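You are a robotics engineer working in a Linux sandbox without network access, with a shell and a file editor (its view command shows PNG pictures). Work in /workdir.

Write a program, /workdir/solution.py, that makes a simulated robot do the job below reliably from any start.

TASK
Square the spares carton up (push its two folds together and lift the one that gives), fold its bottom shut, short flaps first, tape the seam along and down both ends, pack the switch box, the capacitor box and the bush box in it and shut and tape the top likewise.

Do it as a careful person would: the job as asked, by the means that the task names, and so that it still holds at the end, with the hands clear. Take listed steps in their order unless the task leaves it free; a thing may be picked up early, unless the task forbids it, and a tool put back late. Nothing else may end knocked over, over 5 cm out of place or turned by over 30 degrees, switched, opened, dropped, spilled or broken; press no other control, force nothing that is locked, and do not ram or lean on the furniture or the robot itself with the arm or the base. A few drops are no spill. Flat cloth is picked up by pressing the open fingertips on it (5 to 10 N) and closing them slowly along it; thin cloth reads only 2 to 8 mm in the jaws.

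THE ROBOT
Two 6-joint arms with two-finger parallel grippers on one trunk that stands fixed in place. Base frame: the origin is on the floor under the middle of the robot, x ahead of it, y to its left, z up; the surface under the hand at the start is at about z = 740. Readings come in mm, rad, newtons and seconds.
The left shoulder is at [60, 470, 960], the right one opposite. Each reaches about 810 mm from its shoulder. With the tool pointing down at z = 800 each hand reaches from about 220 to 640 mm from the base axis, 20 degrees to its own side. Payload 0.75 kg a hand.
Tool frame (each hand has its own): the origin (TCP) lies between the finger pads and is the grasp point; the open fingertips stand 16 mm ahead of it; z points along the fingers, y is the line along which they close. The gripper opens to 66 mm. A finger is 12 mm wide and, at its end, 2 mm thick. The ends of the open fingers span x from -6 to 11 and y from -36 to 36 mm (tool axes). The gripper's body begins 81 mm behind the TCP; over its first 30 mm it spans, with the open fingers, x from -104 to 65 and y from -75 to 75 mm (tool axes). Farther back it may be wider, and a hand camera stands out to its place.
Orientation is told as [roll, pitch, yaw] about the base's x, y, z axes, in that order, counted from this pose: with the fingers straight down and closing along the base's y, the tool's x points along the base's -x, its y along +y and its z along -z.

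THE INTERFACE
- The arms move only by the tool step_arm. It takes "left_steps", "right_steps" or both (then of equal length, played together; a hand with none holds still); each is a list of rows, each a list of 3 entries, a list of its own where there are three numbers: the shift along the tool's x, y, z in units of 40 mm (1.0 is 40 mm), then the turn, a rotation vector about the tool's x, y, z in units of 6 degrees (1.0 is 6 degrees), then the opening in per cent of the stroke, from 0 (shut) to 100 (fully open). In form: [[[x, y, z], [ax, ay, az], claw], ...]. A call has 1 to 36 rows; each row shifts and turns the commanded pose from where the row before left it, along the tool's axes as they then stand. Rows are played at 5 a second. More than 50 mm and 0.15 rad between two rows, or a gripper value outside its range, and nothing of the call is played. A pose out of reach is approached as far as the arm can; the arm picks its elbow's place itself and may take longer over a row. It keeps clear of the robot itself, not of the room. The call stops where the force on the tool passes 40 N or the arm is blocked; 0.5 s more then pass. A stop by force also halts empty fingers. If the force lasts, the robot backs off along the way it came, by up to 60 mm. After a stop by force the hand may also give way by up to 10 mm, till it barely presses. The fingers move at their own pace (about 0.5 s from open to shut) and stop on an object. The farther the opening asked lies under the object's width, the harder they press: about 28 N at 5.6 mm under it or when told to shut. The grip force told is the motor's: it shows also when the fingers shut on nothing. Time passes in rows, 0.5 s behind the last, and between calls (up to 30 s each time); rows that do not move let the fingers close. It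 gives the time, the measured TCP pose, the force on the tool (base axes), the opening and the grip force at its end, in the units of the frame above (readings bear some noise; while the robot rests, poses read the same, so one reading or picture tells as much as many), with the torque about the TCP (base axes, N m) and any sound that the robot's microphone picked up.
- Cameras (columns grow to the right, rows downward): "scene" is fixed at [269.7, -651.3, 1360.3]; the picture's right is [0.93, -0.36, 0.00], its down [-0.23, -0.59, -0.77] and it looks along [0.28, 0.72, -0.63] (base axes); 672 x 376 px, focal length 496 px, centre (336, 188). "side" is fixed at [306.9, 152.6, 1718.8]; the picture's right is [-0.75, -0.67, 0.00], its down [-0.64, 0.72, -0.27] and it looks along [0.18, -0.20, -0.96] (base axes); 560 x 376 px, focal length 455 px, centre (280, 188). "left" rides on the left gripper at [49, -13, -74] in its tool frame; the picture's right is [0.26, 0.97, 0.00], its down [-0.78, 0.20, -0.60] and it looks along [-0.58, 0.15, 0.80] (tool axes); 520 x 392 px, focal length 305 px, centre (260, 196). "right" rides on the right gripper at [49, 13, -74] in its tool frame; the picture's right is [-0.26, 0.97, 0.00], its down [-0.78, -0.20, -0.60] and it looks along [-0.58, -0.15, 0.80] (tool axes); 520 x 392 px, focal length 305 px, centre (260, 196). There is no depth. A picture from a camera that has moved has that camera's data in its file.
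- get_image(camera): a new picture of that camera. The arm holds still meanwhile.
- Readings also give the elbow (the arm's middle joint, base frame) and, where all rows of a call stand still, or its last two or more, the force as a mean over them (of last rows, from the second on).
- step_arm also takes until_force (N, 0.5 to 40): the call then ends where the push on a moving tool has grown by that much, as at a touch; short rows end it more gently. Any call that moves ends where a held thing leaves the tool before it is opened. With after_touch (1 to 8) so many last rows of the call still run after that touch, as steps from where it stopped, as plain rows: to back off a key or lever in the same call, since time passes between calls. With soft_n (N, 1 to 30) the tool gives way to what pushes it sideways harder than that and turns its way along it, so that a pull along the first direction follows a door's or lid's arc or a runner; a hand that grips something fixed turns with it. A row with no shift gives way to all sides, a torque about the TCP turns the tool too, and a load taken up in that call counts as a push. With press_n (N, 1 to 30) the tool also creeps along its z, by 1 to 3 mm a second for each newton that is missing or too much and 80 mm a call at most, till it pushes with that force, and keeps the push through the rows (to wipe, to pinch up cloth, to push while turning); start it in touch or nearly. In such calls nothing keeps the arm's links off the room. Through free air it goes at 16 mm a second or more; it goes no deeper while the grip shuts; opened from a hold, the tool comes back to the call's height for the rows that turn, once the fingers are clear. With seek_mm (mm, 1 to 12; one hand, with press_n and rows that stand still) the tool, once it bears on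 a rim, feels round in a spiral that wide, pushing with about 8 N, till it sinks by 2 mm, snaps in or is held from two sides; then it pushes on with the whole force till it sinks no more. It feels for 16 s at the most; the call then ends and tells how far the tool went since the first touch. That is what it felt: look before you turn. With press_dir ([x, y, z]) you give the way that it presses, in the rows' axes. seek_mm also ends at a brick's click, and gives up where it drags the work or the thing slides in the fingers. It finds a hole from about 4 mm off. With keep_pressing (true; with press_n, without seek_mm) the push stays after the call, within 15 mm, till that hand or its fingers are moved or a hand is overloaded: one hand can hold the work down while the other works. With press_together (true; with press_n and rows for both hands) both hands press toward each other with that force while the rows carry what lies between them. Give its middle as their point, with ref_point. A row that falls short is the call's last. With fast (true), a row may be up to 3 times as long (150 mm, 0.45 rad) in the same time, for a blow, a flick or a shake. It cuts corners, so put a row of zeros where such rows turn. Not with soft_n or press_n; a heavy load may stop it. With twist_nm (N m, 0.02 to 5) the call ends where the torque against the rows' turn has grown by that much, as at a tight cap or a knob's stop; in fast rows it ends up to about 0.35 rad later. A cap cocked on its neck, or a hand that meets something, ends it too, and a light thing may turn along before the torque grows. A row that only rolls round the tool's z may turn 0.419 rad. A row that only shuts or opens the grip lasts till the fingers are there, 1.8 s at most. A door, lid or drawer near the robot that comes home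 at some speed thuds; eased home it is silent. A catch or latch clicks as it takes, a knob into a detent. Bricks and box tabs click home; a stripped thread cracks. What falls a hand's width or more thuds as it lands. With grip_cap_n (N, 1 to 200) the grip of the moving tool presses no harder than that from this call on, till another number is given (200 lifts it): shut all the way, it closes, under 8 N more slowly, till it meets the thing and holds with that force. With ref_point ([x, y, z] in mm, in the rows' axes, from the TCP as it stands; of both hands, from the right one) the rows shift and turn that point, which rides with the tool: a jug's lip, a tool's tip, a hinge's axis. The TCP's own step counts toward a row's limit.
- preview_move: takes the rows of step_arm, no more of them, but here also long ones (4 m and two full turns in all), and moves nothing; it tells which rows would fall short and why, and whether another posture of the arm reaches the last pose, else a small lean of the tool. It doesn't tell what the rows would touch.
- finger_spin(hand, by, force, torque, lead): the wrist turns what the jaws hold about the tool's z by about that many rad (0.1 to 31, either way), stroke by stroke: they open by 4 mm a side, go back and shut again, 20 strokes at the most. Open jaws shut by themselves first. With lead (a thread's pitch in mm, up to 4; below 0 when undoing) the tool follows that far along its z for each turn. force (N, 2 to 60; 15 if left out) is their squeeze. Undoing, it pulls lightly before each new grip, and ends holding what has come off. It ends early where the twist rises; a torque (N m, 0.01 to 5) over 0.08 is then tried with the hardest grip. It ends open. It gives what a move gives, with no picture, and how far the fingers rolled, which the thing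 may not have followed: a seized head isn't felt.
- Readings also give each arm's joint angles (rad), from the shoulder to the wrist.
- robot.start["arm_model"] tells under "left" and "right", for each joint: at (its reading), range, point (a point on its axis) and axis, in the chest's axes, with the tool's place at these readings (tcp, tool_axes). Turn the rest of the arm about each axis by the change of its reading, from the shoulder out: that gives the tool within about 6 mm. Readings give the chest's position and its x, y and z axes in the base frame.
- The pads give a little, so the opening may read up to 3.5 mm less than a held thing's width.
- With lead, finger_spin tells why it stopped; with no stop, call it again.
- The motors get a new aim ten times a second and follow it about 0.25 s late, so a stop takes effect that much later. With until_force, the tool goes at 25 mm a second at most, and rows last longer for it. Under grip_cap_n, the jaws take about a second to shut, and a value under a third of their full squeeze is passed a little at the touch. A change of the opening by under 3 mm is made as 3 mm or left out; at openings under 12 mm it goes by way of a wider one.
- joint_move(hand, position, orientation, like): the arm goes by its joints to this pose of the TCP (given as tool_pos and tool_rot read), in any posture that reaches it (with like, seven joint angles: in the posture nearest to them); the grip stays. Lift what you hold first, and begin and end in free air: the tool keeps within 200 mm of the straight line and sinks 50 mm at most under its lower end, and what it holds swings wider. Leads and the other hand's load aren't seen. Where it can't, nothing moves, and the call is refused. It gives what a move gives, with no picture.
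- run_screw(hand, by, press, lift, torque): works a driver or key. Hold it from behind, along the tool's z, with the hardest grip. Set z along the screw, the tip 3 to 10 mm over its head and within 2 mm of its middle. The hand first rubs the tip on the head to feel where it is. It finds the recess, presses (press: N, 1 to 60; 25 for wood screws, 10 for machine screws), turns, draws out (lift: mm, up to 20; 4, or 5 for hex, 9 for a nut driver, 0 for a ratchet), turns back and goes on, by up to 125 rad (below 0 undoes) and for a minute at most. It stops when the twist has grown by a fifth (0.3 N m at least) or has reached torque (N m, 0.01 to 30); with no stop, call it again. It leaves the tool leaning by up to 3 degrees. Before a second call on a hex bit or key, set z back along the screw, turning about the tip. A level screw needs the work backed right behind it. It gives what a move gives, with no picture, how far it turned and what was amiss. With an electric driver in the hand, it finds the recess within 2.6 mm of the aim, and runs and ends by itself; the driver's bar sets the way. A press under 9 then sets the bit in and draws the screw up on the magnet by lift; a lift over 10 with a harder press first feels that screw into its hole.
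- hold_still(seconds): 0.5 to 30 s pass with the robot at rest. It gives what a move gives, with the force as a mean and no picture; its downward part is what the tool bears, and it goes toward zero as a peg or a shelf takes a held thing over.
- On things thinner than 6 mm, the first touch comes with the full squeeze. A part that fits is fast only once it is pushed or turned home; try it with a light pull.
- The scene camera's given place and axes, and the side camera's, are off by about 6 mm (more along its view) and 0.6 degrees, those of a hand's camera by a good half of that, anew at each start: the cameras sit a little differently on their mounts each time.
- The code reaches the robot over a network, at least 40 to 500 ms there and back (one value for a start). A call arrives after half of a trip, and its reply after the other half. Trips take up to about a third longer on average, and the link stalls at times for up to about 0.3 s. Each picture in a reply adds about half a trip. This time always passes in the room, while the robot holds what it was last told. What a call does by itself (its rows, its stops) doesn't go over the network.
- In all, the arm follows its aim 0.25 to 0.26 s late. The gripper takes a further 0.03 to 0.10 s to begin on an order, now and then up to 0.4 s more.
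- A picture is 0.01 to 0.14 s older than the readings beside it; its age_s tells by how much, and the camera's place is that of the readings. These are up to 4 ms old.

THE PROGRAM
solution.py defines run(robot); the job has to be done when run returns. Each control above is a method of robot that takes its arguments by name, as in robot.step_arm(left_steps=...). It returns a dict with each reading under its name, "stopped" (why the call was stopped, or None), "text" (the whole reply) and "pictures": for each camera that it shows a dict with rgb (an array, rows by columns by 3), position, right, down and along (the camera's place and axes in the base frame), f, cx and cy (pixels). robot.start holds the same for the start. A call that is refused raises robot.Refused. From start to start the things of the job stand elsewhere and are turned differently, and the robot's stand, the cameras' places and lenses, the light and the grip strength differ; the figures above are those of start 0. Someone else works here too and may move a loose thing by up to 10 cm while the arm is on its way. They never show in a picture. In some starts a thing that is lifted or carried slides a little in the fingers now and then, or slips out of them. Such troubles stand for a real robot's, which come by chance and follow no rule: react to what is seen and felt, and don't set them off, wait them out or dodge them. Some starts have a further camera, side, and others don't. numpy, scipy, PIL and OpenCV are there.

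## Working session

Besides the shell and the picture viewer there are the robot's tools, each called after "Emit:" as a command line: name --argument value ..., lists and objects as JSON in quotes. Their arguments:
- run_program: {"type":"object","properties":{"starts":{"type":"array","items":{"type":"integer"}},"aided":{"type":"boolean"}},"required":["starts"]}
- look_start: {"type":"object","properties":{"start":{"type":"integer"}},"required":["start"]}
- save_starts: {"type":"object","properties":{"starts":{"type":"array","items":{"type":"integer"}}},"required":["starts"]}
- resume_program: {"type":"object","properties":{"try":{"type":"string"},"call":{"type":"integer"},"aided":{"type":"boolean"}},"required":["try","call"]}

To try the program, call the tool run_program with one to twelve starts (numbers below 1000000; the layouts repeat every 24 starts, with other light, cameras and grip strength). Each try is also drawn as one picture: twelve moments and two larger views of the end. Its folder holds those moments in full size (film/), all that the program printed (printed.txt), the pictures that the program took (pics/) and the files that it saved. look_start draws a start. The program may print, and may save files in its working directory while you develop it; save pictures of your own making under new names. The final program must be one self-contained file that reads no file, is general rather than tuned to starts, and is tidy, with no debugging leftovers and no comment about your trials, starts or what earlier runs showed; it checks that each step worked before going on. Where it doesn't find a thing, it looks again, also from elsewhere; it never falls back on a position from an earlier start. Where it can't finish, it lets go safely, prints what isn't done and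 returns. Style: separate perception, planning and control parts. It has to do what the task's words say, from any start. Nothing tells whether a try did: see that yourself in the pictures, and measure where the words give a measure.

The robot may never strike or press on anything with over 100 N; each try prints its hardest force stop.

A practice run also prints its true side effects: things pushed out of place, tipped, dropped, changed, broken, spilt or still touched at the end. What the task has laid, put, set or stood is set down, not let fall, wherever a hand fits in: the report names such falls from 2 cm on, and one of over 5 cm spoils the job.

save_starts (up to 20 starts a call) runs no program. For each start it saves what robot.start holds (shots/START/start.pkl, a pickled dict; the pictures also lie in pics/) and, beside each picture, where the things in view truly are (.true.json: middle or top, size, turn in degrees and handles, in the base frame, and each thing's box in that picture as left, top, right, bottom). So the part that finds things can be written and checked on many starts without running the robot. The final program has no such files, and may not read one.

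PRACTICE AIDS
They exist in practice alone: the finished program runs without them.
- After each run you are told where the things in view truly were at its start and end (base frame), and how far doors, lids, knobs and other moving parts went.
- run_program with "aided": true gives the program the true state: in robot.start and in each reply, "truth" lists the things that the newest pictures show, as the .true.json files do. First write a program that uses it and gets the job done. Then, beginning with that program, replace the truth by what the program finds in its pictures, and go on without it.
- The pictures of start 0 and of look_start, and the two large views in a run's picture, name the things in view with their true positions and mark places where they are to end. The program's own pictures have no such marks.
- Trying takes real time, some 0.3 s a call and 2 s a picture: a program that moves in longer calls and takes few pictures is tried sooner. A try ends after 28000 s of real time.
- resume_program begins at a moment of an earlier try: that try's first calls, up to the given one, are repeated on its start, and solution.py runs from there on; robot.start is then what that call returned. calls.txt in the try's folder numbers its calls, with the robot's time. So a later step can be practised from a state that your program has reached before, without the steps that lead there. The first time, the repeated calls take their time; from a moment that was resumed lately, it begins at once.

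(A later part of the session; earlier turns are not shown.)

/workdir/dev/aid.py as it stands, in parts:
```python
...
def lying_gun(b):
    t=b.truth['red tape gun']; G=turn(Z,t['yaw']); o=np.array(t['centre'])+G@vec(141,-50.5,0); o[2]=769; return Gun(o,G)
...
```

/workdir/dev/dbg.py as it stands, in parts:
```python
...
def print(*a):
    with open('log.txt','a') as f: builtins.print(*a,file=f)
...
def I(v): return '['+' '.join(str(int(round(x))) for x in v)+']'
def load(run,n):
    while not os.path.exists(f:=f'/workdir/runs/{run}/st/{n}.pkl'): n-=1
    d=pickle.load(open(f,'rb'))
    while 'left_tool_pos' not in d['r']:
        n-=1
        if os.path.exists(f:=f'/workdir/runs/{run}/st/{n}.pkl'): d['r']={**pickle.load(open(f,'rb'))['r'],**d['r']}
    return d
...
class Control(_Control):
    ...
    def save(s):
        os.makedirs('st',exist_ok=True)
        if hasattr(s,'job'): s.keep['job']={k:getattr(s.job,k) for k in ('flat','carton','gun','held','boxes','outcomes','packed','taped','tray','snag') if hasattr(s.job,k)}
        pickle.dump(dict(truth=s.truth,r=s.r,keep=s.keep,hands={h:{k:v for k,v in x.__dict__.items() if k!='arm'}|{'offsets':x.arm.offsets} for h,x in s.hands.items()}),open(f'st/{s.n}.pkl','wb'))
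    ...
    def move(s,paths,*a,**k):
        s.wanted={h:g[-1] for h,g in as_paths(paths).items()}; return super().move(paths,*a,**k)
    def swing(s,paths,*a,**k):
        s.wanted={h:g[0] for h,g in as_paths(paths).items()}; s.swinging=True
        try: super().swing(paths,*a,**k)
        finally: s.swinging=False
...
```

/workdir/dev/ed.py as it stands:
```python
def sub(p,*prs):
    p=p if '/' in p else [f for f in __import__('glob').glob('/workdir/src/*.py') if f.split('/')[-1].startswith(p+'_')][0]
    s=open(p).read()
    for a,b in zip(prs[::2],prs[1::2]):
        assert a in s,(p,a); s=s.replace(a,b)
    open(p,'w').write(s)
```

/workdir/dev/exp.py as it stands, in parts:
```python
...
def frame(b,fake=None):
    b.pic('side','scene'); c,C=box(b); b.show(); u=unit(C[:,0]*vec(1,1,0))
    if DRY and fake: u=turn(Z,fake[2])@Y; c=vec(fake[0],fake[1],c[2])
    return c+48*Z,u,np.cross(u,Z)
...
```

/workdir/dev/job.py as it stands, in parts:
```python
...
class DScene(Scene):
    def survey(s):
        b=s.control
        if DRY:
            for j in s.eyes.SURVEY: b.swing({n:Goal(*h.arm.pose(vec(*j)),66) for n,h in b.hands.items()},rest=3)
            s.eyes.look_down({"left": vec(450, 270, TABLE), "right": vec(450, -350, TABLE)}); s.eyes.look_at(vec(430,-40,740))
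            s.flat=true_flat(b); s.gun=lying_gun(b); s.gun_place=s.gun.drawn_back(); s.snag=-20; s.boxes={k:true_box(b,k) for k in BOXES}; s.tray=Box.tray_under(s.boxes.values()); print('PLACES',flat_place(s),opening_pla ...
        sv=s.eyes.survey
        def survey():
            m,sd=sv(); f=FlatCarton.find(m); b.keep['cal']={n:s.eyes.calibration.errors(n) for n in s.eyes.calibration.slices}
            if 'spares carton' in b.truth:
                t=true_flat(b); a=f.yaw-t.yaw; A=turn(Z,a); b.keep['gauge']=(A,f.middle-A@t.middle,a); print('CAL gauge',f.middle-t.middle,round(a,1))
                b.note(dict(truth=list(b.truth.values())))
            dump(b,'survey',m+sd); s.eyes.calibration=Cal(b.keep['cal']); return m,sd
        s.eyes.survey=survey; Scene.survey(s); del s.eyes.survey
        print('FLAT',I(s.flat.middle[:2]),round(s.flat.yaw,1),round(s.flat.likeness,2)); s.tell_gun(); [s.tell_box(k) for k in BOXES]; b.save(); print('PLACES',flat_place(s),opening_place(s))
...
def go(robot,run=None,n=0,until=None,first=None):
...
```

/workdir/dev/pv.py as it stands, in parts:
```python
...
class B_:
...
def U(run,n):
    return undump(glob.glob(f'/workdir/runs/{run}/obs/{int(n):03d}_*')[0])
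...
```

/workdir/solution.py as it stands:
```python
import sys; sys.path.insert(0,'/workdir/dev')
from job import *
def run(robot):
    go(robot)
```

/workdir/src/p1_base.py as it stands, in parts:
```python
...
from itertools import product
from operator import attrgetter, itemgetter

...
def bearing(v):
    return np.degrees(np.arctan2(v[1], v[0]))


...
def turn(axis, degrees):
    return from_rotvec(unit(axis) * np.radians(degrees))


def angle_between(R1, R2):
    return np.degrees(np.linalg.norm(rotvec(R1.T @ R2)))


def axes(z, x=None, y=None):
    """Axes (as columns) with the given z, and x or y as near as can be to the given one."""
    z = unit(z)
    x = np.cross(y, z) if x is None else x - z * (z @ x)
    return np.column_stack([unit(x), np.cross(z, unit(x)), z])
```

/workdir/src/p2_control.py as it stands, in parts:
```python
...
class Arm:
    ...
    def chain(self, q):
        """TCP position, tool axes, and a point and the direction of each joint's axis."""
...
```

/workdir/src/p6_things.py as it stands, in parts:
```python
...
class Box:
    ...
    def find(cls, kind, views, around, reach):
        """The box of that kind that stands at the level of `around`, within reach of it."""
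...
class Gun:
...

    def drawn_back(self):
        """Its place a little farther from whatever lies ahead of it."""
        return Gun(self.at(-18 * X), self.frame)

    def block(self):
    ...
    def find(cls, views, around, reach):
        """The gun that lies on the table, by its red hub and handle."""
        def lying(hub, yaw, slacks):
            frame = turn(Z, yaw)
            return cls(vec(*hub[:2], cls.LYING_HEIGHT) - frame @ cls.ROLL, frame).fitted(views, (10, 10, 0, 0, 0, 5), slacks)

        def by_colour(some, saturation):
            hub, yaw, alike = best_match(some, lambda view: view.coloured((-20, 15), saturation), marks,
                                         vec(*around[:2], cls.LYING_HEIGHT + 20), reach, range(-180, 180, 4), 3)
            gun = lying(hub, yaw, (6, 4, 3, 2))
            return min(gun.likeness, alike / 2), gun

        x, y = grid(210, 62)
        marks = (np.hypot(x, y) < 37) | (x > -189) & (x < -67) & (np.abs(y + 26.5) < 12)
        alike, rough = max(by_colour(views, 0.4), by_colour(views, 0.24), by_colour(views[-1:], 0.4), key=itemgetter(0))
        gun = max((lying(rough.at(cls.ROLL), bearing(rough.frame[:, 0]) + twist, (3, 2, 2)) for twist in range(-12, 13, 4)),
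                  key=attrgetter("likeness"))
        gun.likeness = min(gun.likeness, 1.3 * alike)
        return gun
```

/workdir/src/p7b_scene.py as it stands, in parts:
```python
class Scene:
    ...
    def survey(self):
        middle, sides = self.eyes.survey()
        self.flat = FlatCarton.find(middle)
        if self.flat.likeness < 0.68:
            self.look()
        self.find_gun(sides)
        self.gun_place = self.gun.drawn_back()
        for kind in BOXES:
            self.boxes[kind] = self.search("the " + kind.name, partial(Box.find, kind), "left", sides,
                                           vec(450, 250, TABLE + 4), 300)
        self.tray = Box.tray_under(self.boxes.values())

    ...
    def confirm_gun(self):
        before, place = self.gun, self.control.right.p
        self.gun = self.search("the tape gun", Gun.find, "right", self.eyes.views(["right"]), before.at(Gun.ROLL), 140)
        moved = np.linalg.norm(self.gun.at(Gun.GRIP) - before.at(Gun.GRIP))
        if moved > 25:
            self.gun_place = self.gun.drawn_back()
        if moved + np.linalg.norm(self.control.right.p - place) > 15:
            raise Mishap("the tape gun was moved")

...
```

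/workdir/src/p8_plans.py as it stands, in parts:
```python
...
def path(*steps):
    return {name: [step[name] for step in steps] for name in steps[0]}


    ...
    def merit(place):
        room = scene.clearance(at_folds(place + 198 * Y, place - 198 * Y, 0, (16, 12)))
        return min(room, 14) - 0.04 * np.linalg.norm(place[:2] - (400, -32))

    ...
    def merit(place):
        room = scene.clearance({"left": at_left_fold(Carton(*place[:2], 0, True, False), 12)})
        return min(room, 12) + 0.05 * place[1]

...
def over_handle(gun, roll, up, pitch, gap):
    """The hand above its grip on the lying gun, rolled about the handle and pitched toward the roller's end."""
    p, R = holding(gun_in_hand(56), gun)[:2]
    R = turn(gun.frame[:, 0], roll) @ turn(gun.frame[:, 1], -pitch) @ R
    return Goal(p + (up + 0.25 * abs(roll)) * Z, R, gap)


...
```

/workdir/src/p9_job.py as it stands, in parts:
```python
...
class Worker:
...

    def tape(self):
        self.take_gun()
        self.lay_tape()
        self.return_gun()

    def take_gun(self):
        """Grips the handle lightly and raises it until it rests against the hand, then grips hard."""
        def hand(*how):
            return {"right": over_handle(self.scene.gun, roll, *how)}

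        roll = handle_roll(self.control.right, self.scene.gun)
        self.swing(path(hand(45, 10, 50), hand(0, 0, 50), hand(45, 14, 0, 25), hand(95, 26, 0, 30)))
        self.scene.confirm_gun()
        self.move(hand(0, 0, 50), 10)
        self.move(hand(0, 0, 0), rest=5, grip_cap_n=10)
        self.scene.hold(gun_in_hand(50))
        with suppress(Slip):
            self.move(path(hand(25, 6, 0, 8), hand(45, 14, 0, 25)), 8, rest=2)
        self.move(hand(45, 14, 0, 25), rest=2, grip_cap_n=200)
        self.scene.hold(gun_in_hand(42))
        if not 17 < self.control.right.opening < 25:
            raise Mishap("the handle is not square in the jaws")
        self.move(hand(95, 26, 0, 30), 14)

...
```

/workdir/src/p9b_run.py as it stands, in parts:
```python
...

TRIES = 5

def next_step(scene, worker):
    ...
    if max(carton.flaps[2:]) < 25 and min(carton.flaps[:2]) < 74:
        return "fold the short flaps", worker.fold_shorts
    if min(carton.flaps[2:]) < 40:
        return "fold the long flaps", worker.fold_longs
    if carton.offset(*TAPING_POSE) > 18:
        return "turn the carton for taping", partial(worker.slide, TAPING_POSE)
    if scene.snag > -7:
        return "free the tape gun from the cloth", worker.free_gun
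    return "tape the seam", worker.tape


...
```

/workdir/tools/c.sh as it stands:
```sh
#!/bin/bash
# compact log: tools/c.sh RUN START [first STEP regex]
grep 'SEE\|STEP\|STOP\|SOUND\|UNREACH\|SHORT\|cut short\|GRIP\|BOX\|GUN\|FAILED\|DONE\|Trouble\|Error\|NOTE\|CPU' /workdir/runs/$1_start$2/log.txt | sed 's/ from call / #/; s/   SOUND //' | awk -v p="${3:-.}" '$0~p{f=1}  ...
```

```bash
cd /workdir; sed -n '/^#423/,/^#434/p' runs/078_start2/log.txt | cut -c1-200; sed -n '424,433p' runs/078_start2/calls.txt | cut -c1-260; cat tools/dry.py | head -120
```

```text
#423 882s |l [229 108 992] e[1 -2 -5] F[0 0 2] |r [224 -192 1016] e[-1 1 1] F[-1 -3 -1] || [389 -109 790] y55 w[0 0 100] a90 B[90 90 - 90] T[50 51 87 87]
SEE [388 -108] yaw 55.7 up sh 90.0 [87 87 52 51] closed  L0.28 err [0 0 1 0] [0 0 3 0]
STEP tape the seam from call 427 t882
tape the seam
   SHORT right hand out of reach, approached as far as the arm can: row 25 (row 25: the arm would meet the robot's body; short by 13.0 mm and 0.052 rad)
#428 892s |r [345 -390 820] e[2 5 12] F[0 1 1] || [389 -109 790] y55 w[0 0 100] a90 B[90 90 - 90] T[50 51 87 87]
   SHORT right hand out of reach, approached as far as the arm can: row 11 (row 11: the arm would meet the robot's body; short by 6.0 mm and 0.017 rad)
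#429 895s |r [344 -398 806] e[1 -3 -1] F[1 0 2] || [389 -109 790] y55 w[0 0 100] a90 B[90 90 - 90] T[50 51 87 87]
   SHORT right hand out of reach, approached as far as the arm can: row 17 (row 17: the arm would meet the robot's body; short by 7.0 mm and 0.017 rad)
#430 899s |r [344 -393 811] e[2 2 4] F[2 -1 1] || [389 -109 790] y55 w[0 0 100] a90 B[90 90 - 90] T[50 51 87 87]
   SHORT right hand out of reach, approached as far as the arm can: row 29 (row 29: the arm would meet the robot's body; short by 7.0 mm and 0.017 rad)
#431 906s |r [343 -397 810] e[1 -2 3] F[2 -1 1] || [389 -109 790] y55 w[0 0 100] a90 B[90 90 - 90] T[50 51 87 87]
  cut short: an arm does not get to its place
#432 907s |l [229 107 984] e[0 -1 -6] F[0 1 -1] |r [343 -397 810] e[0 0 0] F[0 0 0] || [389 -109 790] y55 w[0 0 100] a90 B[90 90 - 90] T[50 51 87 87]
   SHORT right hand out of reach, approached as far as the arm can: row 1 (row 1: the arm would meet the robot's body; short by 9.0 mm and 0.0 rad)
#433 908s |l [228 108 995] e[2 -5 -72] F[0 -1 -2] |r [342 -398 812] e[10 0 -159] F[2 0 -3] || [389 -109 790] y55 w[0 0 100] a90 B[90 90 - 90] T[50 51 87 87]
#434 909s |l [227 108 996] e[0 0 1] F[1 -1 -1] |r [343 -397 812] e[0 0 1] F[1 0 -1] || [389 -109 790] y55 w[0 0 100] a90 B[90 90 - 90] T[50 51 87 87]
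424 882.1 s get_image
425 882.3 s get_image
426 882.4 s get_image
427 882.6 s get_image
428 891.5 s step_arm
429 894.6 s step_arm
430 898.9 s step_arm
431 905.5 s step_arm
432 907.0 s step_arm
433 907.8 s step_arm
"""dry run of solution.py with a perfect fake robot: dry.py run call"""
import sys,os,re,builtins
os.makedirs('/tmp/dry',exist_ok=True); os.chdir('/tmp/dry'); open('log.txt','w').close()
sys.path[:0]=['/workdir/dev','/workdir']
from dbg import *
class Fake:
    Refused=ValueError
    def __init__(s):
        if sys.argv[1].isdigit():
            import json
            s.start=pickle.load(open(f'/workdir/shots/{sys.argv[1]}/start.pkl','rb')); T={}
            for f in glob.glob(f'/workdir/shots/{sys.argv[1]}/pics/*.true.json'): T.update({t['name']:t for t in json.load(open(f))['things']})
            s.start['truth']=list(T.values()); c=Control(s)
        else: c=Control(None,sys.argv[1],int(sys.argv[2])); s.start=c.r
        s.r=dict(c.r); s.r['truth']=list(c.truth.values()); s.aim={h:x.aim for h,x in c.hands.items()}; s.q={h:x.read_joints for h,x in c.hands.items()}; s.arm={h:x.arm for h,x in c.hands.items()}
    def get_image(s,camera): return dict(pictures={camera:None},truth=s.r['truth'])
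    def hold_still(s,seconds): s.r=dict(s.r,t=s.r['t']+seconds); return s.r
    def step_arm(s,**k):
        r=dict(s.r,text='',stopped=None)
        for h in ('left','right'):
            if h+'_steps' not in k: continue
            p,R=s.aim[h]; q=s.q[h]; arm=s.arm[h]; n=len(k[h+'_steps'])
            for t,w,c in k[h+'_steps']:
                p=p+R@np.array(t)*40; R=R@from_rotvec(np.radians(np.array(w)*6)); q1=min(arm.postures(p,R),key=lambda x:np.abs(x-q).sum())
                if np.abs(q1-q).max()>0.5 and abs(q1[4])>0.05: print('   JUMP',h,q,q1)
                q=q1
            s.aim[h]=(p,R); s.q[h]=q; q=q+arm.give(q,[(dbg.CURRENT.hands[h].load.weight*Z,dbg.CURRENT.hands[h].load.centre)]); p,R=arm.pose(q)
            r[h+'_tool_pos']=p; r[h+'_tool_rot']=Rotation.from_matrix(R@np.diag([-1.,1,-1])).as_euler('xyz'); r[h+'_joint angles']=np.insert(q,2,0); r[h+"_opening"]=max(c*0.66,21 if h=="right" and c<1 and "tape" in "".join(f.function for f in __import__("inspect").stack()) else 0)+(6.5 if h=="left" and "pack" in [f.function for f in __import__("inspect").stack()] else 0)
        r['t']+=0.2*n+0.8; s.r=r; return r
import clear,dbg
_play=dbg.Control.play
def play(b,plan,rest,**k):
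    dbg.CURRENT=b
    W={}; J=b.job if hasattr(b,'job') else None
    if J and J.held: W['held']=J.held
    elif J and J.gun: W['gun']=(J.gun.origin,J.gun.frame)
    fn=[f.function for f in __import__('inspect').stack()]
    if J and J.carton and (getattr(b,'swinging',0) or 'lay_tape' in fn or 'pack' in fn or 'take_gun' in fn or 'return_gun' in fn):
        W['carton']=[('%s%d'%P.name,B.centre,B.axes,-B.half,B.half) for P,B in zip(J.carton.panels,J.carton.blocks())]
    if J: W['boxes']=[x.block() for x in J.boxes.values()]
    worst={}
    for i in range(len(next(iter(plan.values())))):
        st={}
        for h,x in b.hands.items():
            q,gap=(plan[h][i][:2] if h in plan else (x.q,x.gap)); p,R,pts,_=x.arm.chain(q); st[h]=(p,R,gap,pts[2],pts[3])
        for n,d in clear.check(st,W).items():
            if d<(25 if re.match(r'l.*\|r\.',n) else 2 if 'finger' in n or 'gun' in n else 10) and d<worst.get(n,99): worst[n]=d
    if os.environ.get('TR')==str(b.n+1):
        for i in range(len(next(iter(plan.values())))): builtins.print(*[(h,I(b.hands[h].arm.pose(plan[h][i][0])[0]),plan[h][i][0]) for h in plan])
    if worst: print('Q',b.n+1,' '.join(f'{n}:{d:.0f}' for n,d in sorted(worst.items(),key=lambda x:x[1])[:5]))
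    return _play(b,plan,rest,**k)
dbg.Control.play=play
import solution; f=Fake(); solution.run(f)
for l in open('log.txt'):
    if re.search('UNREACH|JUMP|^Q|^STEP|FAILED|^  File|Error|Mishap|cut short',l): builtins.print('\n'+l.rstrip()[:200])
    elif l[0]=='#': builtins.print(l.split()[0],end=' ')
builtins.print('took',round(f.r['t']-f.start['t']))
```

```bash
cd /workdir/dev; cat > /tmp/w.py <<'EOF'
import sys; sys.path.insert(0,'/workdir/dev')
from dbg import *
import builtins
for run in ['078_start%d'%s for s in (0,2,3,5,8,22,31,35)]:
    rows=[]
    for f in glob.glob(f'/workdir/runs/{run}/st/*.pkl'):
        d=pickle.load(open(f,'rb')); r=d['r']
        if 'right_joint angles' not in r: continue
        q=np.array(r['right_joint angles'])[[0,1,3,4,5,6]]; a=Arm(-1); p,R,pts,_=a.chain(q); w=pts[3]-a.shoulder
        rows.append((round(np.hypot(*w[:2])),int(os.path.basename(f)[:-4]),I(w),I(p),np.round(q,2).tolist()))
    rows.sort(); seen=set(); k=0
    for x in rows:
        if x[2] in seen: continue
        seen.add(x[2]); builtins.print(run,*x); k+=1
        if k>(7 if run.endswith('t2') else 2): break
EOF
cd /tmp; python3 /tmp/w.py
```

```text
078_start0 149 175 [116 93 -3] [347 -373 853] [0.68, 0.11, 2.84, -2.4, 0.88, -0.15]
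078_start0 149 180 [116 94 -3] [347 -373 854] [0.68, 0.11, 2.84, -2.4, 0.88, -0.15]
078_start0 150 174 [117 94 -3] [347 -374 853] [0.68, 0.11, 2.84, -2.39, 0.88, -0.15]
078_start2 144 217 [110 93 -2] [342 -357 859] [0.7, 0.1, 2.86, -2.48, 0.9, -0.17]
078_start2 145 411 [103 101 101] [343 -353 975] [0.78, -0.48, 2.75, -1.78, 0.63, -1.06]
078_start2 147 186 [114 94 -3] [347 -357 859] [0.69, 0.11, 2.85, -2.49, 0.91, -0.15]
078_start2 147 191 [113 93 -2] [347 -357 860] [0.69, 0.1, 2.85, -2.49, 0.91, -0.16]
078_start2 154 435 [139 68 -5] [339 -382 815] [0.46, 0.13, 2.82, -2.75, 0.61, -0.26]
078_start2 154 436 [139 68 -4] [340 -381 816] [0.46, 0.13, 2.82, -2.75, 0.61, -0.26]
078_start2 154 464 [138 68 -9] [339 -379 811] [0.46, 0.16, 2.82, -2.79, 0.64, -0.24]
078_start2 154 466 [139 68 -9] [339 -380 811] [0.46, 0.15, 2.82, -2.78, 0.64, -0.24]
078_start3 152 200 [119 95 -7] [346 -343 849] [0.68, 0.14, 2.83, -2.59, 0.88, -0.07]
078_start3 152 201 [118 95 -7] [346 -343 849] [0.68, 0.14, 2.83, -2.59, 0.88, -0.07]
078_start3 170 431 [130 109 -2] [361 -347 855] [0.7, 0.13, 2.77, -2.41, 0.84, -0.16]
078_start5 241 207 [134 200 -5] [365 -284 852] [0.98, 0.26, 2.52, -1.84, 0.89, -0.41]
078_start5 241 208 [134 201 -5] [364 -284 852] [0.98, 0.26, 2.52, -1.84, 0.89, -0.41]
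078_start5 242 163 [146 193 -5] [377 -291 853] [0.92, 0.26, 2.52, -1.9, 0.87, -0.41]
078_start8 138 387 [121 67 -1] [350 -402 853] [0.51, 0.08, 2.88, -2.56, 0.85, -0.1]
078_start8 139 156 [122 67 -6] [351 -404 848] [0.5, 0.12, 2.88, -2.58, 0.88, -0.06]
078_start8 139 162 [121 67 -6] [351 -403 848] [0.51, 0.12, 2.88, -2.58, 0.89, -0.07]
078_start22 156 198 [115 106 -6] [344 -364 849] [0.74, 0.14, 2.82, -2.3, 0.88, -0.16]
078_start22 157 192 [115 107 -5] [345 -363 849] [0.74, 0.14, 2.81, -2.3, 0.88, -0.16]
078_start22 157 193 [115 106 -5] [345 -363 849] [0.74, 0.14, 2.82, -2.3, 0.88, -0.16]
078_start31 156 382 [121 100 -6] [349 -351 849] [0.69, 0.14, 2.82, -2.49, 0.86, -0.06]
078_start31 156 387 [120 99 -6] [349 -351 849] [0.69, 0.14, 2.82, -2.49, 0.86, -0.06]
078_start31 166 158 [132 100 -7] [361 -352 848] [0.65, 0.16, 2.78, -2.51, 0.85, -0.06]
078_start35 224 383 [140 175 -5] [371 -320 855] [0.9, 0.23, 2.58, -1.9, 0.91, -0.35]
078_start35 231 158 [152 173 -4] [383 -324 855] [0.85, 0.24, 2.56, -1.92, 0.89, -0.37]
078_start35 232 157 [153 174 -4] [384 -323 855] [0.85, 0.24, 2.55, -1.92, 0.89, -0.37]
```

```bash
cd /workdir/dev; cat > /tmp/e2.py <<'EOF'
from ed import sub
sub('p9','''hand(45, 14, 0, 25), hand(95, 26, 0, 30)))
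        self.scene.confirm_gun()
        self.move(hand(0, 0, 50), 10)''','''hand(45, 14, 0), hand(95, 26, 0)))
        self.scene.confirm_gun()
        self.move(path(hand(35, 8, 50), hand(0, 0, 50)), 10)''',
 '''path(hand(25, 6, 0, 8), hand(45, 14, 0, 25)), 8, rest=2)
        self.move(hand(45, 14, 0, 25), rest=2''','''path(hand(25, 6, 0), hand(45, 14, 0)), 8, rest=2)
        self.move(hand(45, 14, 0), rest=2''',
 '''self.move(hand(95, 26, 0, 30), 14)''','''self.move(hand(95, 26, 0), 14)''',
 '''    def tape(self):
''','''    def shift_gun(self):
        """Slides the lying gun to where the hand has room to lift it."""
        def hand(gun, up, gap):
            return {"right": over_handle(gun, 0, up, -28, gap)}

        goal = self.scene.gun.handy()
        self.swing(path(hand(self.scene.gun, 60, 50), hand(self.scene.gun, 0, 50), hand(goal, 0, 0)))
        self.scene.confirm_gun()
        self.move(path(hand(self.scene.gun, 35, 50), hand(self.scene.gun, 0, 50)), 10)
        self.move(hand(self.scene.gun, 0, 0), rest=3, grip_cap_n=200)
        self.move(hand(goal, 0, 0), 6, 3, rest=2)
        self.scene.gun = goal
        self.move(hand(goal, 0, 50), rest=2)
        self.move(hand(goal, 60, 50))

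    def tape(self):
''')
sub('p6','''    def drawn_back(self):
        """Its place a little farther from whatever lies ahead of it."""
        return Gun(self.at(-18 * X), self.frame)
''','''    def handy(self, back=0):
        """The lying gun drawn back by that much, but pointing ahead and not too near the robot to be lifted."""
        (x, y, z), frame = self.at(self.GRIP - back * X), turn(Z, np.clip(bearing(self.frame[:, 0]), -12, 12))
        return Gun(vec(max(x, 372), y, z) - frame @ self.GRIP, frame)

    def offset(self, other):
        """How far its grip is from the other's, with a degree of turn counted as a millimetre."""
        return np.linalg.norm(self.at(self.GRIP) - other.at(self.GRIP)) + angle_between(self.frame, other.frame)
''',
 '''key=attrgetter("likeness"))
        gun.likeness''','''key=lambda gun: merit(gun, views, 1.5))
        gun.likeness''')
sub('p1','from operator import attrgetter, itemgetter','from operator import itemgetter')
sub('/workdir/src/p7b_scene.py','self.gun_place = self.gun.drawn_back()\n        for','self.gun_place = self.gun.handy(back=18)\n        for',
 '''        moved = np.linalg.norm(self.gun.at(Gun.GRIP) - before.at(Gun.GRIP))
        if moved > 25:
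            self.gun_place = self.gun.drawn_back()
        if moved + np.linalg.norm(self.control.right.p - place) > 15:''','''        if self.gun.offset(before) + np.linalg.norm(self.control.right.p - place) > 24:''')
sub('/workdir/src/p9b_run.py','TRIES = 5','TRIES = 8','''    return "tape the seam"''','''    if scene.gun.offset(scene.gun.handy()) > 16:
        return "bring the tape gun into reach", worker.shift_gun
    return "tape the seam"''')
EOF
PYTHONPATH=. python3 /tmp/e2.py; grep -n attrgetter ../src/*; sed -i "s/'tray','snag')/'tray','snag','gun_place')/" dbg.py; sed -i 's/s.gun.drawn_back()/s.gun.handy(18)/' job.py
cat > ../solution.py <<'EOF'
import sys; sys.path.insert(0,'/workdir/dev')
from job import *
def first(b,S,W): S.gun_place=S.gun.handy(18)
def run(robot): go(robot,'078_start2',427,first=first)
EOF
cd ..; sed -n '/def free_gun/,/self.move(path(hand(6, 70/p' src/p9_job.py
```

```text
    def free_gun(self):
        """Cloth that is caught under the roller would come along, so it is held down and the gun pushed out of it."""
        def hand(*how):
            return {"right": behind_roller(self.scene.gun, lean, *how)}

        lean = lean_behind_roller(self.control.right, self.scene.gun)
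        self.swing(path(hand(FULL_GAP, 130, 0, 85), hand(6, 0), hand(FULL_GAP, 0)))
        self.scene.confirm_gun()
        self.move(path(hand(6, 70), hand(6, 25)), 14)
```

```bash
cd /workdir/dev; cat vc.py | head -50; ls ../runs/078_start3/obs | tr '\n' ' '; cat > /tmp/g.py <<'EOF'
import sys; sys.path.insert(0,'/workdir/dev')
from vc import *
import builtins
for f in sorted(glob.glob('/workdir/runs/078_start*/obs/*confirm_gun*')):
    run=f.split('/')[3]; n=int(os.path.basename(f)[:3])
    builtins.print(run,n)
EOF
cd /tmp; python3 /tmp/g.py | wc -l
```

```text
import sys; sys.path.insert(0,'/workdir/dev')
from pv import *
def overlay(v,thing,sc,size,centre,col=(0,255,255)):
    im=cv2.resize(v.rgb,None,fx=sc,fy=sc,interpolation=cv2.INTER_CUBIC)
    for t,cl in zip(thing if isinstance(thing,list) else [thing],[col,(255,0,255),(0,255,0)]):
        for p in (v.project(visible(t,v)[0])+0.5)*sc-0.5: cv2.circle(im,tuple(np.round(np.clip(p,-999,2999)).astype(int).tolist()),1,cl,-1)
    return crop(im,v,centre[None],sc,size) if centre is not None else im
if __name__=='__main__':
    ims=[]
    for a in sys.argv[1:]:
        run,n=a.split(':'); d=U(run,n); c=tcarton(d); V=[v for v in d['views'] if v.camera not in os.environ.get('NO','')]; g=d['keep']['job']['carton']
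        r=Carton.find(V,[g]); print(n,'true',c and said(c),'| guess',said(g),'| found',said(r),round(r.likeness,2),[round(merit(x,V)) for x in (c or g,g,r)])
        for v in V: ims.append(lab(overlay(v,r,1,(520,392),None if v.arm else r.centre),f'{n} {v.camera}'))
    sheet(ims,len(V),'/workdir/view/a.png')
031_survey.pkl 037_confirm_flat.pkl 046_look.pkl 051_confirm_flat.pkl 066_look.pkl 071_confirm_carton_confirm_carton.pkl 083_look.pkl 089_confirm_carton_confirm_carton.pkl 100_look.pkl 105_confirm_carton_confirm_carton.pkl 115_look.pkl 120_confirm_carton_confirm_carton.pkl 136_look.pkl 141_confirm_carton_confirm_carton.pkl 150_look.pkl 154_confirm_gun.pkl 162_look_for_gun.pkl 167_look.pkl 171_confirm_gun.pkl 178_look.pkl 183_confirm_gun.pkl 191_look.pkl 195_confirm_gun.pkl 205_confirm_carton_confirm_carton.pkl 212_measure_grip.pkl 241_look.pkl 246_confirm_carton_confirm_carton.pkl 255_look.pkl 261_confirm_carton_confirm_carton.pkl 272_look.pkl 278_confirm_carton_confirm_carton.pkl 289_look.pkl 294_confirm_carton_confirm_carton.pkl 303_look.pkl 308_confirm_carton_confirm_carton.pkl 317_look.pkl 329_confirm_packed.pkl 334_look.pkl 346_confirm_packed.pkl 351_look.pkl 363_confirm_packed.pkl 368_look.pkl 373_confirm_carton_confirm_carton.pkl 383_look.pkl 388_confirm_carton_confirm_carton.pkl 402_look.pkl 407_confirm_carton_confirm_carton.pkl 416_look.pkl 420_confirm_gun.pkl 430_confirm_carton_confirm_carton.pkl 437_measure_grip.pkl 466_look.pkl 27
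```

```bash
cd /workdir/dev; cat pv.py | head -40; grep -n "def lying_gun" -A8 aid.py;  cat > /tmp/g.py <<'EOF'
import sys; sys.path.insert(0,'/workdir/dev')
from vc import *
import builtins
for f in sorted(glob.glob('/workdir/runs/078_start*/obs/*_gun.pkl')):
    run=f.split('/')[3]; n=int(os.path.basename(f)[:3]); d=U(run,n); b=B_(d); V=d['views']; g0=d['keep']['job']['gun']
    t=lying_gun(b); g=Gun.find(V,g0.at(Gun.ROLL),140)
    builtins.print(run,n,I((g.at(Gun.GRIP)-t.at(Gun.GRIP))[:2]),round(angle_between(g.frame,t.frame),1),round(g.likeness,2),end=' | ',flush=True)
EOF
cd /tmp; timeout 550 python3 /tmp/g.py 2>&1 | sed 's/078_start//g'
```

```text
"""perception viewer helpers"""
import sys; sys.path.insert(0,'/workdir/dev')
from aid import *
import builtins; print=builtins.print
class B_:
    def __init__(s,d): s.truth=d['alltruth']; s.fresh=set(d['truth'])
    def pic(s,*a): pass
def tcarton(d):
    g=d['keep']['job']['carton']
    try: return true_carton(B_(d),g)
    except Exception as e: return None
def U(run,n):
    return undump(glob.glob(f'/workdir/runs/{run}/obs/{int(n):03d}_*')[0])
def draw(v,segs,scale=2,col=(0,255,255),im=None):
    if im is None: im=cv2.resize(v.rgb,None,fx=scale,fy=scale,interpolation=cv2.INTER_CUBIC)
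    for a,b in segs:
        P=(v.project(np.linspace(a,b,2))+0.5)*scale-0.5
        cv2.line(im,*[tuple(np.round(np.clip(p,-9000,9000)*16).astype(int).tolist()) for p in P],col,1,cv2.LINE_AA,4)
    return im
def csegs(c):
    S=[]
    for _,o,a,b in c.panels(): S+=[(o,o+a),(o+a,o+a+b),(o+a+b,o+b),(o+b,o)]
    return S
def crop(im,v,pts,scale,size):
    c=v.project(pts).mean(0)*scale; M=np.array([[1,0,size[0]/2-c[0]],[0,1,size[1]/2-c[1]]]).round()
    return cv2.warpAffine(im,M,size)
def sheet(ims,cols,out):
    h=max(i.shape[0] for i in ims); w=max(i.shape[1] for i in ims); rows=-(-len(ims)//cols); M=np.zeros((h*rows,w*cols,3),np.uint8)
    for k,i in enumerate(ims): M[k//cols*h:k//cols*h+i.shape[0],k%cols*w:k%cols*w+i.shape[1]]=i
    cv2.imwrite(out,M[...,::-1])
def lab(im,t): cv2.putText(im,t,(3,14),0,0.45,(255,255,0),1,cv2.LINE_AA); return im
22:def lying_gun(b):
23-    t=b.truth['red tape gun']; G=turn(Z,t['yaw']); o=np.array(t['centre'])+G@vec(141,-50.5,0); o[2]=769; return Gun(o,G)
24-def said(c): return f"[{c.x:.0f} {c.y:.0f}] yaw {c.yaw:.1f} {'lying' if c.lying else 'up'} sh {c.shear:.1f} {I(c.flaps)}"
0 152 [4 1] 0.2 0.27 | 0 160 [4 -1] 0.4 0.28 | 0 169 [3 -1] 0.4 0.32 | 0 395 [4 0] 0.8 0.31 | 0 406 [4 0] 1.0 0.34 | 2 153 [1 1] 0.4 0.34 | 2 169 [1 0] 0.2 0.32 | 2 180 [1 0] 0.3 0.36 | 2 404 [1 1] 0.2 0.32 | 2 420 [2 0] 0.4 0.35 | 22 152 [-1 0] 0.4 0.34 | 22 161 [-1 -1] 0.4 0.28 | 22 170 [0 1] 0.7 0.28 | 22 178 [-1 -1] 0.4 0.25 | 22 187 [-1 0] 0.3 0.21 | 22 411 [-1 -2] 1.2 0.2 | 3 154 [-3 1] 0.3 0.29 | 3 162 [-2 1] 0.3 0.35 | 3 171 [-3 1] 0.5 0.28 | 3 183 [-2 1] 0.2 0.31 | 3 195 [-3 1] 0.5 0.28 | 3 420 [-3 2] 1.1 0.28 | 31 152 [-2 0] 0.4 0.27 | 31 376 [-1 1] 0.7 0.27 | 35 152 [2 -1] 0.5 0.29 | 35 377 [0 -1] 0.1 0.31 | 5 152 [-3 2] 0.4 0.2 | 5 202 [-3 2] 0.1 0.17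 | 5 427 [-2 2] 0.2 0.22 | 8 151 [2 -1] 0.8 0.27 | 8 376 [2 0] 0.6 0.25 | 
```

Emit:
resume_program --try "078_start2" --call 427 --aided true

```text
start 2: the program ran to its end; ended at 1023 s after 64 calls; force stops 0; side effects: none; picture: runs/079_start2/film.png
truly, at the start (base frame, mm): spares carton middle [448.0, 25.0, 742.0], turned -98.0 degrees; switch box middle [522.0, 293.0, 762.0], turned -72.0 degrees; spares carton inside top [407.0, 31.0, 818.0], turned -98.0 degrees; capacitor box middle [357.0, 250.0, 761.0], turned -79.0 degrees; bush box middle [439.0, 272.0, 759.0], turned -75.0 degrees; spares carton back bottom flap middle [341.0, -111.0, 751.0], turned to 0.0 degrees (shut 90.0, open 0.0); spares carton right bottom flap middle [340.0, -146.0, 744.0], turned to -0.0 degrees (shut 90.0, open 0.0); spares carton back wall middle [427.0, -123.0, 751.0], turned to 178.0 degrees (shut 90.0, open 0.0); spares carton front bottom flap middle [363.0, 38.0, 742.0], turned to 0.0 degrees (shut 90.0, open 0.0); spares carton right wall middle [422.0, -158.0, 744.0], turned to 2.0 degrees (shut 90.0, open 0.0); spares carton left bottom flap middle [372.0, 72.0, 748.0], turned to 0.0 degrees (shut 90.0, open 0.0); spares carton left wall middle [454.0, 60.0, 748.0], turned to 2.0 degrees (shut 90.0, open 0.0); spares carton back top flap middle [512.0, -136.0, 751.0], turned to 0.0 degrees (shut 90.0, open 0.0); spares carton right top flap middle [503.0, -170.0, 744.0], turned to -0.0 degrees (shut 90.0, open 0.0); spares carton front top flap middle [534.0, 12.0, 742.0], turned to 0.0 degrees (shut 90.0, open 0.0); spares carton left top flap middle [535.0, 48.0, 748.0], turned to 0.0 degrees (shut 90.0, open 0.0)
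truly, at the end (base frame, mm): spares carton middle [429.0, -49.0, 790.0], turned -34.0 degrees; spares carton right top flap middle [447.0, -154.0, 834.0], turned to 90.0 degrees (shut 90.0, open 0.0); spares carton right wall middle [478.0, -175.0, 790.0], turned to 90.0 degrees (shut 90.0, open 0.0); spares carton back top flap middle [364.0, -144.0, 838.0], turned to 90.1 degrees (shut 90.0, open 0.0); spares carton left top flap middle [325.0, -71.0, 834.0], turned to 90.0 degrees (shut 90.0, open 0.0); spares carton left wall middle [293.0, -50.0, 790.0], turned to 90.0 degrees (shut 90.0, open 0.0); spares carton front top flap middle [407.0, -81.0, 838.0], turned to 90.3 degrees (shut 90.0, open 0.0); red tape gun middle [418.0, -378.0, 769.0], turned 8.0 degrees; spares carton back wall middle [342.0, -176.0, 790.0], turned to 90.0 degrees (shut 90.0, open 0.0); leaflet middle [747.0, 13.0, 873.0], turned -86.0 degrees
truly, parts that move: spares carton back bottom flap turns from 90 (shut) to 0 (open) degrees: 0 at the start, 0 to 90.3 on the way, 90 at the end; spares carton right bottom flap turns from 90 (shut) to 0 (open) degrees: -0 at the start, -1.1 to 133.7 on the way, 89.7 at the end; spares carton back wall turns from 90 (shut) to 0 (open) degrees: 178 at the start, 45 to 178 on the way, 90 at the end; spares carton front bottom flap turns from 90 (shut) to 0 (open) degrees: 0 at the start, 0 to 90.3 on the way, 90 at the end; spares carton right wall turns from 90 (shut) to 0 (open) degrees: 2 at the start, 2 to 135 on the way, 90 at the end; spares carton left bottom flap turns from 90 (shut) to 0 (open) degrees: 0 at the start, -1.5 to 134.3 on the way, 89.7 at the end; spares carton left wall turns from 90 (shut) to 0 (open) degrees: 2 at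 the start, 2 to 135 on the way, 90 at the end; spares carton back top flap turns from 90 (shut) to 0 (open) degrees: 0 at the start, -90 to 90.3 on the way, 90.1 at the end
```

```bash
cd /workdir; tools/c.sh 079 2; sed -n '/bring the tape gun/,/SEE/p' runs/079_start2/log.txt | cut -c1-110; cat > solution.py <<'EOF'
import sys; sys.path.insert(0,'/workdir/dev')
from job import *
def run(robot): go(robot)
EOF
```

```text
STEP bring the tape gun into reach #427 t882
   UNREACH 428 right [342 -395 821] [0 0 0] 0.0 room 0.04 [ 0.3  0.1  2.4 -0.   0.6 -3. ]
GUN [532 -401] 8.6 0.38 snag -24 err [2 2]
   UNREACH 432 right [343 -396 761] [0 0 0] 0.0 room 0.04 [ 0.3  0.3  2.4 -0.   0.3 -3. ]
   UNREACH 433 right [343 -396 761] [0 0 0] 0.0 room 0.05 [ 0.3  0.3  2.4 -0.   0.3 -3. ]
   UNREACH 434 right [372 -395 761] [0 0 0] 0.5 room 0.03 [ 0.2  0.3  2.3 -0.   0.4 -3. ]
   UNREACH 435 right [372 -395 761] [0 0 0] 0.5 room 0.03 [ 0.2  0.3  2.3 -0.   0.4 -3. ]
   UNREACH 436 right [372 -395 821] [0 0 0] 1.0 room 0.03 [ 0.2  0.2  2.3 -0.   0.6 -3. ]
SEE [388 -109] yaw 55.7 up sh 90.0 [87 87 52 51] closed  L0.30 err [0 0 1 0] [0 0 3 0]
STEP tape the seam #441 t905
GUN [559 -400] 7.8 0.35 snag -24 err [2 1]
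GRIP [4 1 -9] [-1 3 0] 0.31
heard: rip
heard: snap, rip
      2 heard: rip
heard: rip, rip, rip
heard: rip, rip
      2 heard: rip
heard: rip, snap, rip
heard: snap
SEE [388 -110] yaw 56.0 up sh 90.0 [90 90 90 90] closed TAPED L0.22 err [0 -2 0 0] [0 0 0 0]
DONE t1022
CPU 20 MB 290
STEP bring the tape gun into reach from call 427 t882
bring the tape gun into reach
   UNREACH 428 right [342 -395 821] [0 0 0] 0.0 room 0.04 [ 0.3  0.1  2.4 -0.   0.6 -3. ]
#428 888s |r [340 -393 822] e[-3 2 1] F[-2 -1 1] || [389 -109 790] y55 w[0 0 100] a90 B[- 90 90 90] T[50 51 87
GUN [532 -401] 8.6 0.38 snag -24 err [2 2]
   UNREACH 432 right [343 -396 761] [0 0 0] 0.0 room 0.04 [ 0.3  0.3  2.4 -0.   0.3 -3. ]
#432 893s |r [342 -394 764] e[-1 1 3] F[2 1 2] || [389 -109 790] y55 w[0 0 100] a90 B[- 90 90 90] T[50 51 87 8
   UNREACH 433 right [343 -396 761] [0 0 0] 0.0 room 0.05 [ 0.3  0.3  2.4 -0.   0.3 -3. ]
#433 895s |r [342 -394 763] e[-1 2 2] F[2 0 6] o22 || [389 -109 790] y55 w[0 0 100] a90 B[- 90 90 90] T[50 51 
   UNREACH 434 right [372 -395 761] [0 0 0] 0.5 room 0.03 [ 0.2  0.3  2.3 -0.   0.4 -3. ]
#434 897s |r [369 -393 764] e[-3 3 3] F[-4 0 6] o22 || [389 -109 790] y55 w[0 0 100] a90 B[90 90 - 90] T[50 51
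   UNREACH 435 right [372 -395 761] [0 0 0] 0.5 room 0.03 [ 0.2  0.3  2.3 -0.   0.4 -3. ]
#435 898s |r [369 -393 762] e[-3 2 1] F[-2 -1 0] || [389 -109 790] y55 w[0 0 100] a90 B[- 90 90 90] T[50 51 87
   UNREACH 436 right [372 -395 821] [0 0 0] 1.0 room 0.03 [ 0.2  0.2  2.3 -0.   0.6 -3. ]
#436 900s |r [370 -395 824] e[-2 1 3] F[0 -1 -2] || [389 -109 790] y55 w[0 0 100] a90 B[- 90 90 90] T[50 51 87
#437 905s |l [229 108 990] e[1 -1 -7] F[0 0 0] |r [222 -193 1017] e[-2 -1 2] F[1 -3 -1] || [389 -109 790] y55 
SEE [388 -109] yaw 55.7 up sh 90.0 [87 87 52 51] closed  L0.30 err [0 0 1 0] [0 0 3 0]
```

```bash
cd /workdir/dev; cat > /tmp/e3.py <<'EOF'
from ed import sub
sub('p9','''{"right": over_handle(gun, 0, up, -28, gap)}''','''{"right": Goal(gun.at(Gun.GRIP) + up * Z, axes(-Z, x=-gun.frame[:, 0]), gap)}''')
EOF
PYTHONPATH=. python3 /tmp/e3.py; cat > ../solution.py <<'EOF'
import sys; sys.path.insert(0,'/workdir/dev')
from job import *
def first(b,S,W): S.gun_place=S.gun.handy(18)
def run(robot): go(robot,'078_start2',427,first=first,until=lambda n,S:'seam' in n)
EOF
```

```text
(no output)
```

Emit:
resume_program --try "078_start2" --call 427 --aided true

```text
start 2: the program ran to its end; ended at 901 s after 14 calls; force stops 0; side effects: none; picture: runs/080_start2/film.png
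truly, at the start (base frame, mm): spares carton middle [448.0, 25.0, 742.0], turned -98.0 degrees; switch box middle [522.0, 293.0, 762.0], turned -72.0 degrees; spares carton inside top [407.0, 31.0, 818.0], turned -98.0 degrees; capacitor box middle [357.0, 250.0, 761.0], turned -79.0 degrees; bush box middle [439.0, 272.0, 759.0], turned -75.0 degrees; spares carton back bottom flap middle [341.0, -111.0, 751.0], turned to 0.0 degrees (shut 90.0, open 0.0); spares carton right bottom flap middle [340.0, -146.0, 744.0], turned to -0.0 degrees (shut 90.0, open 0.0); spares carton back wall middle [427.0, -123.0, 751.0], turned to 178.0 degrees (shut 90.0, open 0.0); spares carton front bottom flap middle [363.0, 38.0, 742.0], turned to 0.0 degrees (shut 90.0, open 0.0); spares carton right wall middle [422.0, -158.0, 744.0], turned to 2.0 degrees (shut 90.0, open 0.0); spares carton left bottom flap middle [372.0, 72.0, 748.0], turned to 0.0 degrees (shut 90.0, open 0.0); spares carton left wall middle [454.0, 60.0, 748.0], turned to 2.0 degrees (shut 90.0, open 0.0); spares carton back top flap middle [512.0, -136.0, 751.0], turned to 0.0 degrees (shut 90.0, open 0.0); spares carton right top flap middle [503.0, -170.0, 744.0], turned to -0.0 degrees (shut 90.0, open 0.0); spares carton front top flap middle [534.0, 12.0, 742.0], turned to 0.0 degrees (shut 90.0, open 0.0); spares carton left top flap middle [535.0, 48.0, 748.0], turned to 0.0 degrees (shut 90.0, open 0.0)
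truly, at the end (base frame, mm): spares carton middle [429.0, -50.0, 790.0], turned -35.0 degrees; switch box middle [366.0, -133.0, 761.0], turned -124.0 degrees; spares carton inside top [386.0, -113.0, 748.0], turned -35.0 degrees; bush box middle [418.0, -170.0, 762.0], turned -124.0 degrees; spares carton back top flap middle [359.0, -152.0, 862.0], turned to 51.1 degrees (shut 90.0, open 0.0); spares carton left top flap middle [325.0, -71.0, 836.0], turned to 87.0 degrees (shut 90.0, open 0.0); spares carton back wall middle [342.0, -176.0, 790.0], turned to 90.1 degrees (shut 90.0, open 0.0); spares carton left wall middle [293.0, -50.0, 790.0], turned to 89.9 degrees (shut 90.0, open 0.0); spares carton front top flap middle [413.0, -74.0, 863.0], turned to 49.8 degrees (shut 90.0, open 0.0); spares carton right top flap middle [446.0, -155.0, 836.0], turned to 87.0 degrees (shut 90.0, open 0.0); spares carton back bottom flap middle [364.0, -145.0, 742.0], turned to 90.0 degrees (shut 90.0, open 0.0); spares carton right wall middle [477.0, -177.0, 790.0], turned to 89.9 degrees (shut 90.0, open 0.0); spares carton front bottom flap middle [407.0, -81.0, 742.0], turned to 90.0 degrees (shut 90.0, open 0.0); spares carton right bottom flap middle [446.0, -155.0, 745.0], turned to 89.7 degrees (shut 90.0, open 0.0); spares tray middle [439.0, 272.0, 746.0], turned -75.0 degrees; red tape gun middle [409.0, -373.0, 769.0], turned 7.0 degrees
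truly, parts that move: spares carton back bottom flap turns from 90 (shut) to 0 (open) degrees: 0 at the start, 0 to 90 on the way, 90 at the end; spares carton right bottom flap turns from 90 (shut) to 0 (open) degrees: -0 at the start, -0 to 89.7 on the way, 89.7 at the end; spares carton back wall turns from 90 (shut) to 0 (open) degrees: 178 at the start, 90.1 to 178 on the way, 90.1 at the end; spares carton front bottom flap turns from 90 (shut) to 0 (open) degrees: 0 at the start, 0 to 90 on the way, 90 at the end; spares carton right wall turns from 90 (shut) to 0 (open) degrees: 2 at the start, 2 to 89.9 on the way, 89.9 at the end; spares carton left bottom flap turns from 90 (shut) to 0 (open) degrees: 0 at the start, 0 to 0 on the way, 0 at the end; spares carton left wall turns from 90 (shut) to 0 (open) degrees: 2 at the start, 2 to 89.9 on the way, 89.9 at the end; spares carton back top flap turns from 90 (shut) to 0 (open) degrees: 0 at the start, 0 to 51.1 on the way, 51.1 at the end
```

```bash
cd /workdir; sed -n '/bring the tape gun/,/SEE/p' runs/080_start2/log.txt | cut -c1-110; cat > solution.py <<'EOF'
import sys; sys.path.insert(0,'/workdir/dev')
from job import *
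def run(robot): go(robot)
EOF
```

```text
STEP bring the tape gun into reach from call 427 t882
bring the tape gun into reach
#428 885s |r [340 -394 822] e[-2 1 1] F[-3 -1 2] || [389 -109 790] y55 w[0 0 100] a90 B[90 90 - 90] T[50 51 87
GUN [533 -400] 8.6 0.3 snag -24 err [3 3]
#432 891s |r [341 -395 764] e[-3 0 3] F[0 0 1] || [389 -109 790] y55 w[0 0 100] a90 B[90 90 - 90] T[50 51 87 8
#433 892s |r [341 -394 763] e[-2 1 2] F[0 -1 9] o22 || [389 -109 790] y55 w[0 0 100] a90 B[90 90 - 90] T[50 51
#434 894s |r [368 -392 763] e[-4 3 2] F[-6 0 5] o22 || [389 -109 790] y55 w[0 0 100] a90 B[90 90 - 90] T[50 51
#435 896s |r [369 -393 763] e[-3 2 2] F[-3 -1 1] || [389 -109 790] y55 w[0 0 100] a90 B[90 90 - 90] T[50 51 87
#436 897s |r [370 -394 824] e[-2 1 3] F[0 0 -3] || [389 -109 790] y55 w[0 0 100] a90 B[90 90 - 90] T[50 51 87 
#437 900s |l [229 108 989] e[1 -1 -8] F[0 1 0] |r [222 -193 1018] e[-2 0 3] F[0 -1 -3] || [389 -109 790] y55 w
SEE [388 -109] yaw 55.8 up sh 90.0 [87 87 52 51] closed  L0.29 err [0 0 1 0] [0 0 3 0]
```

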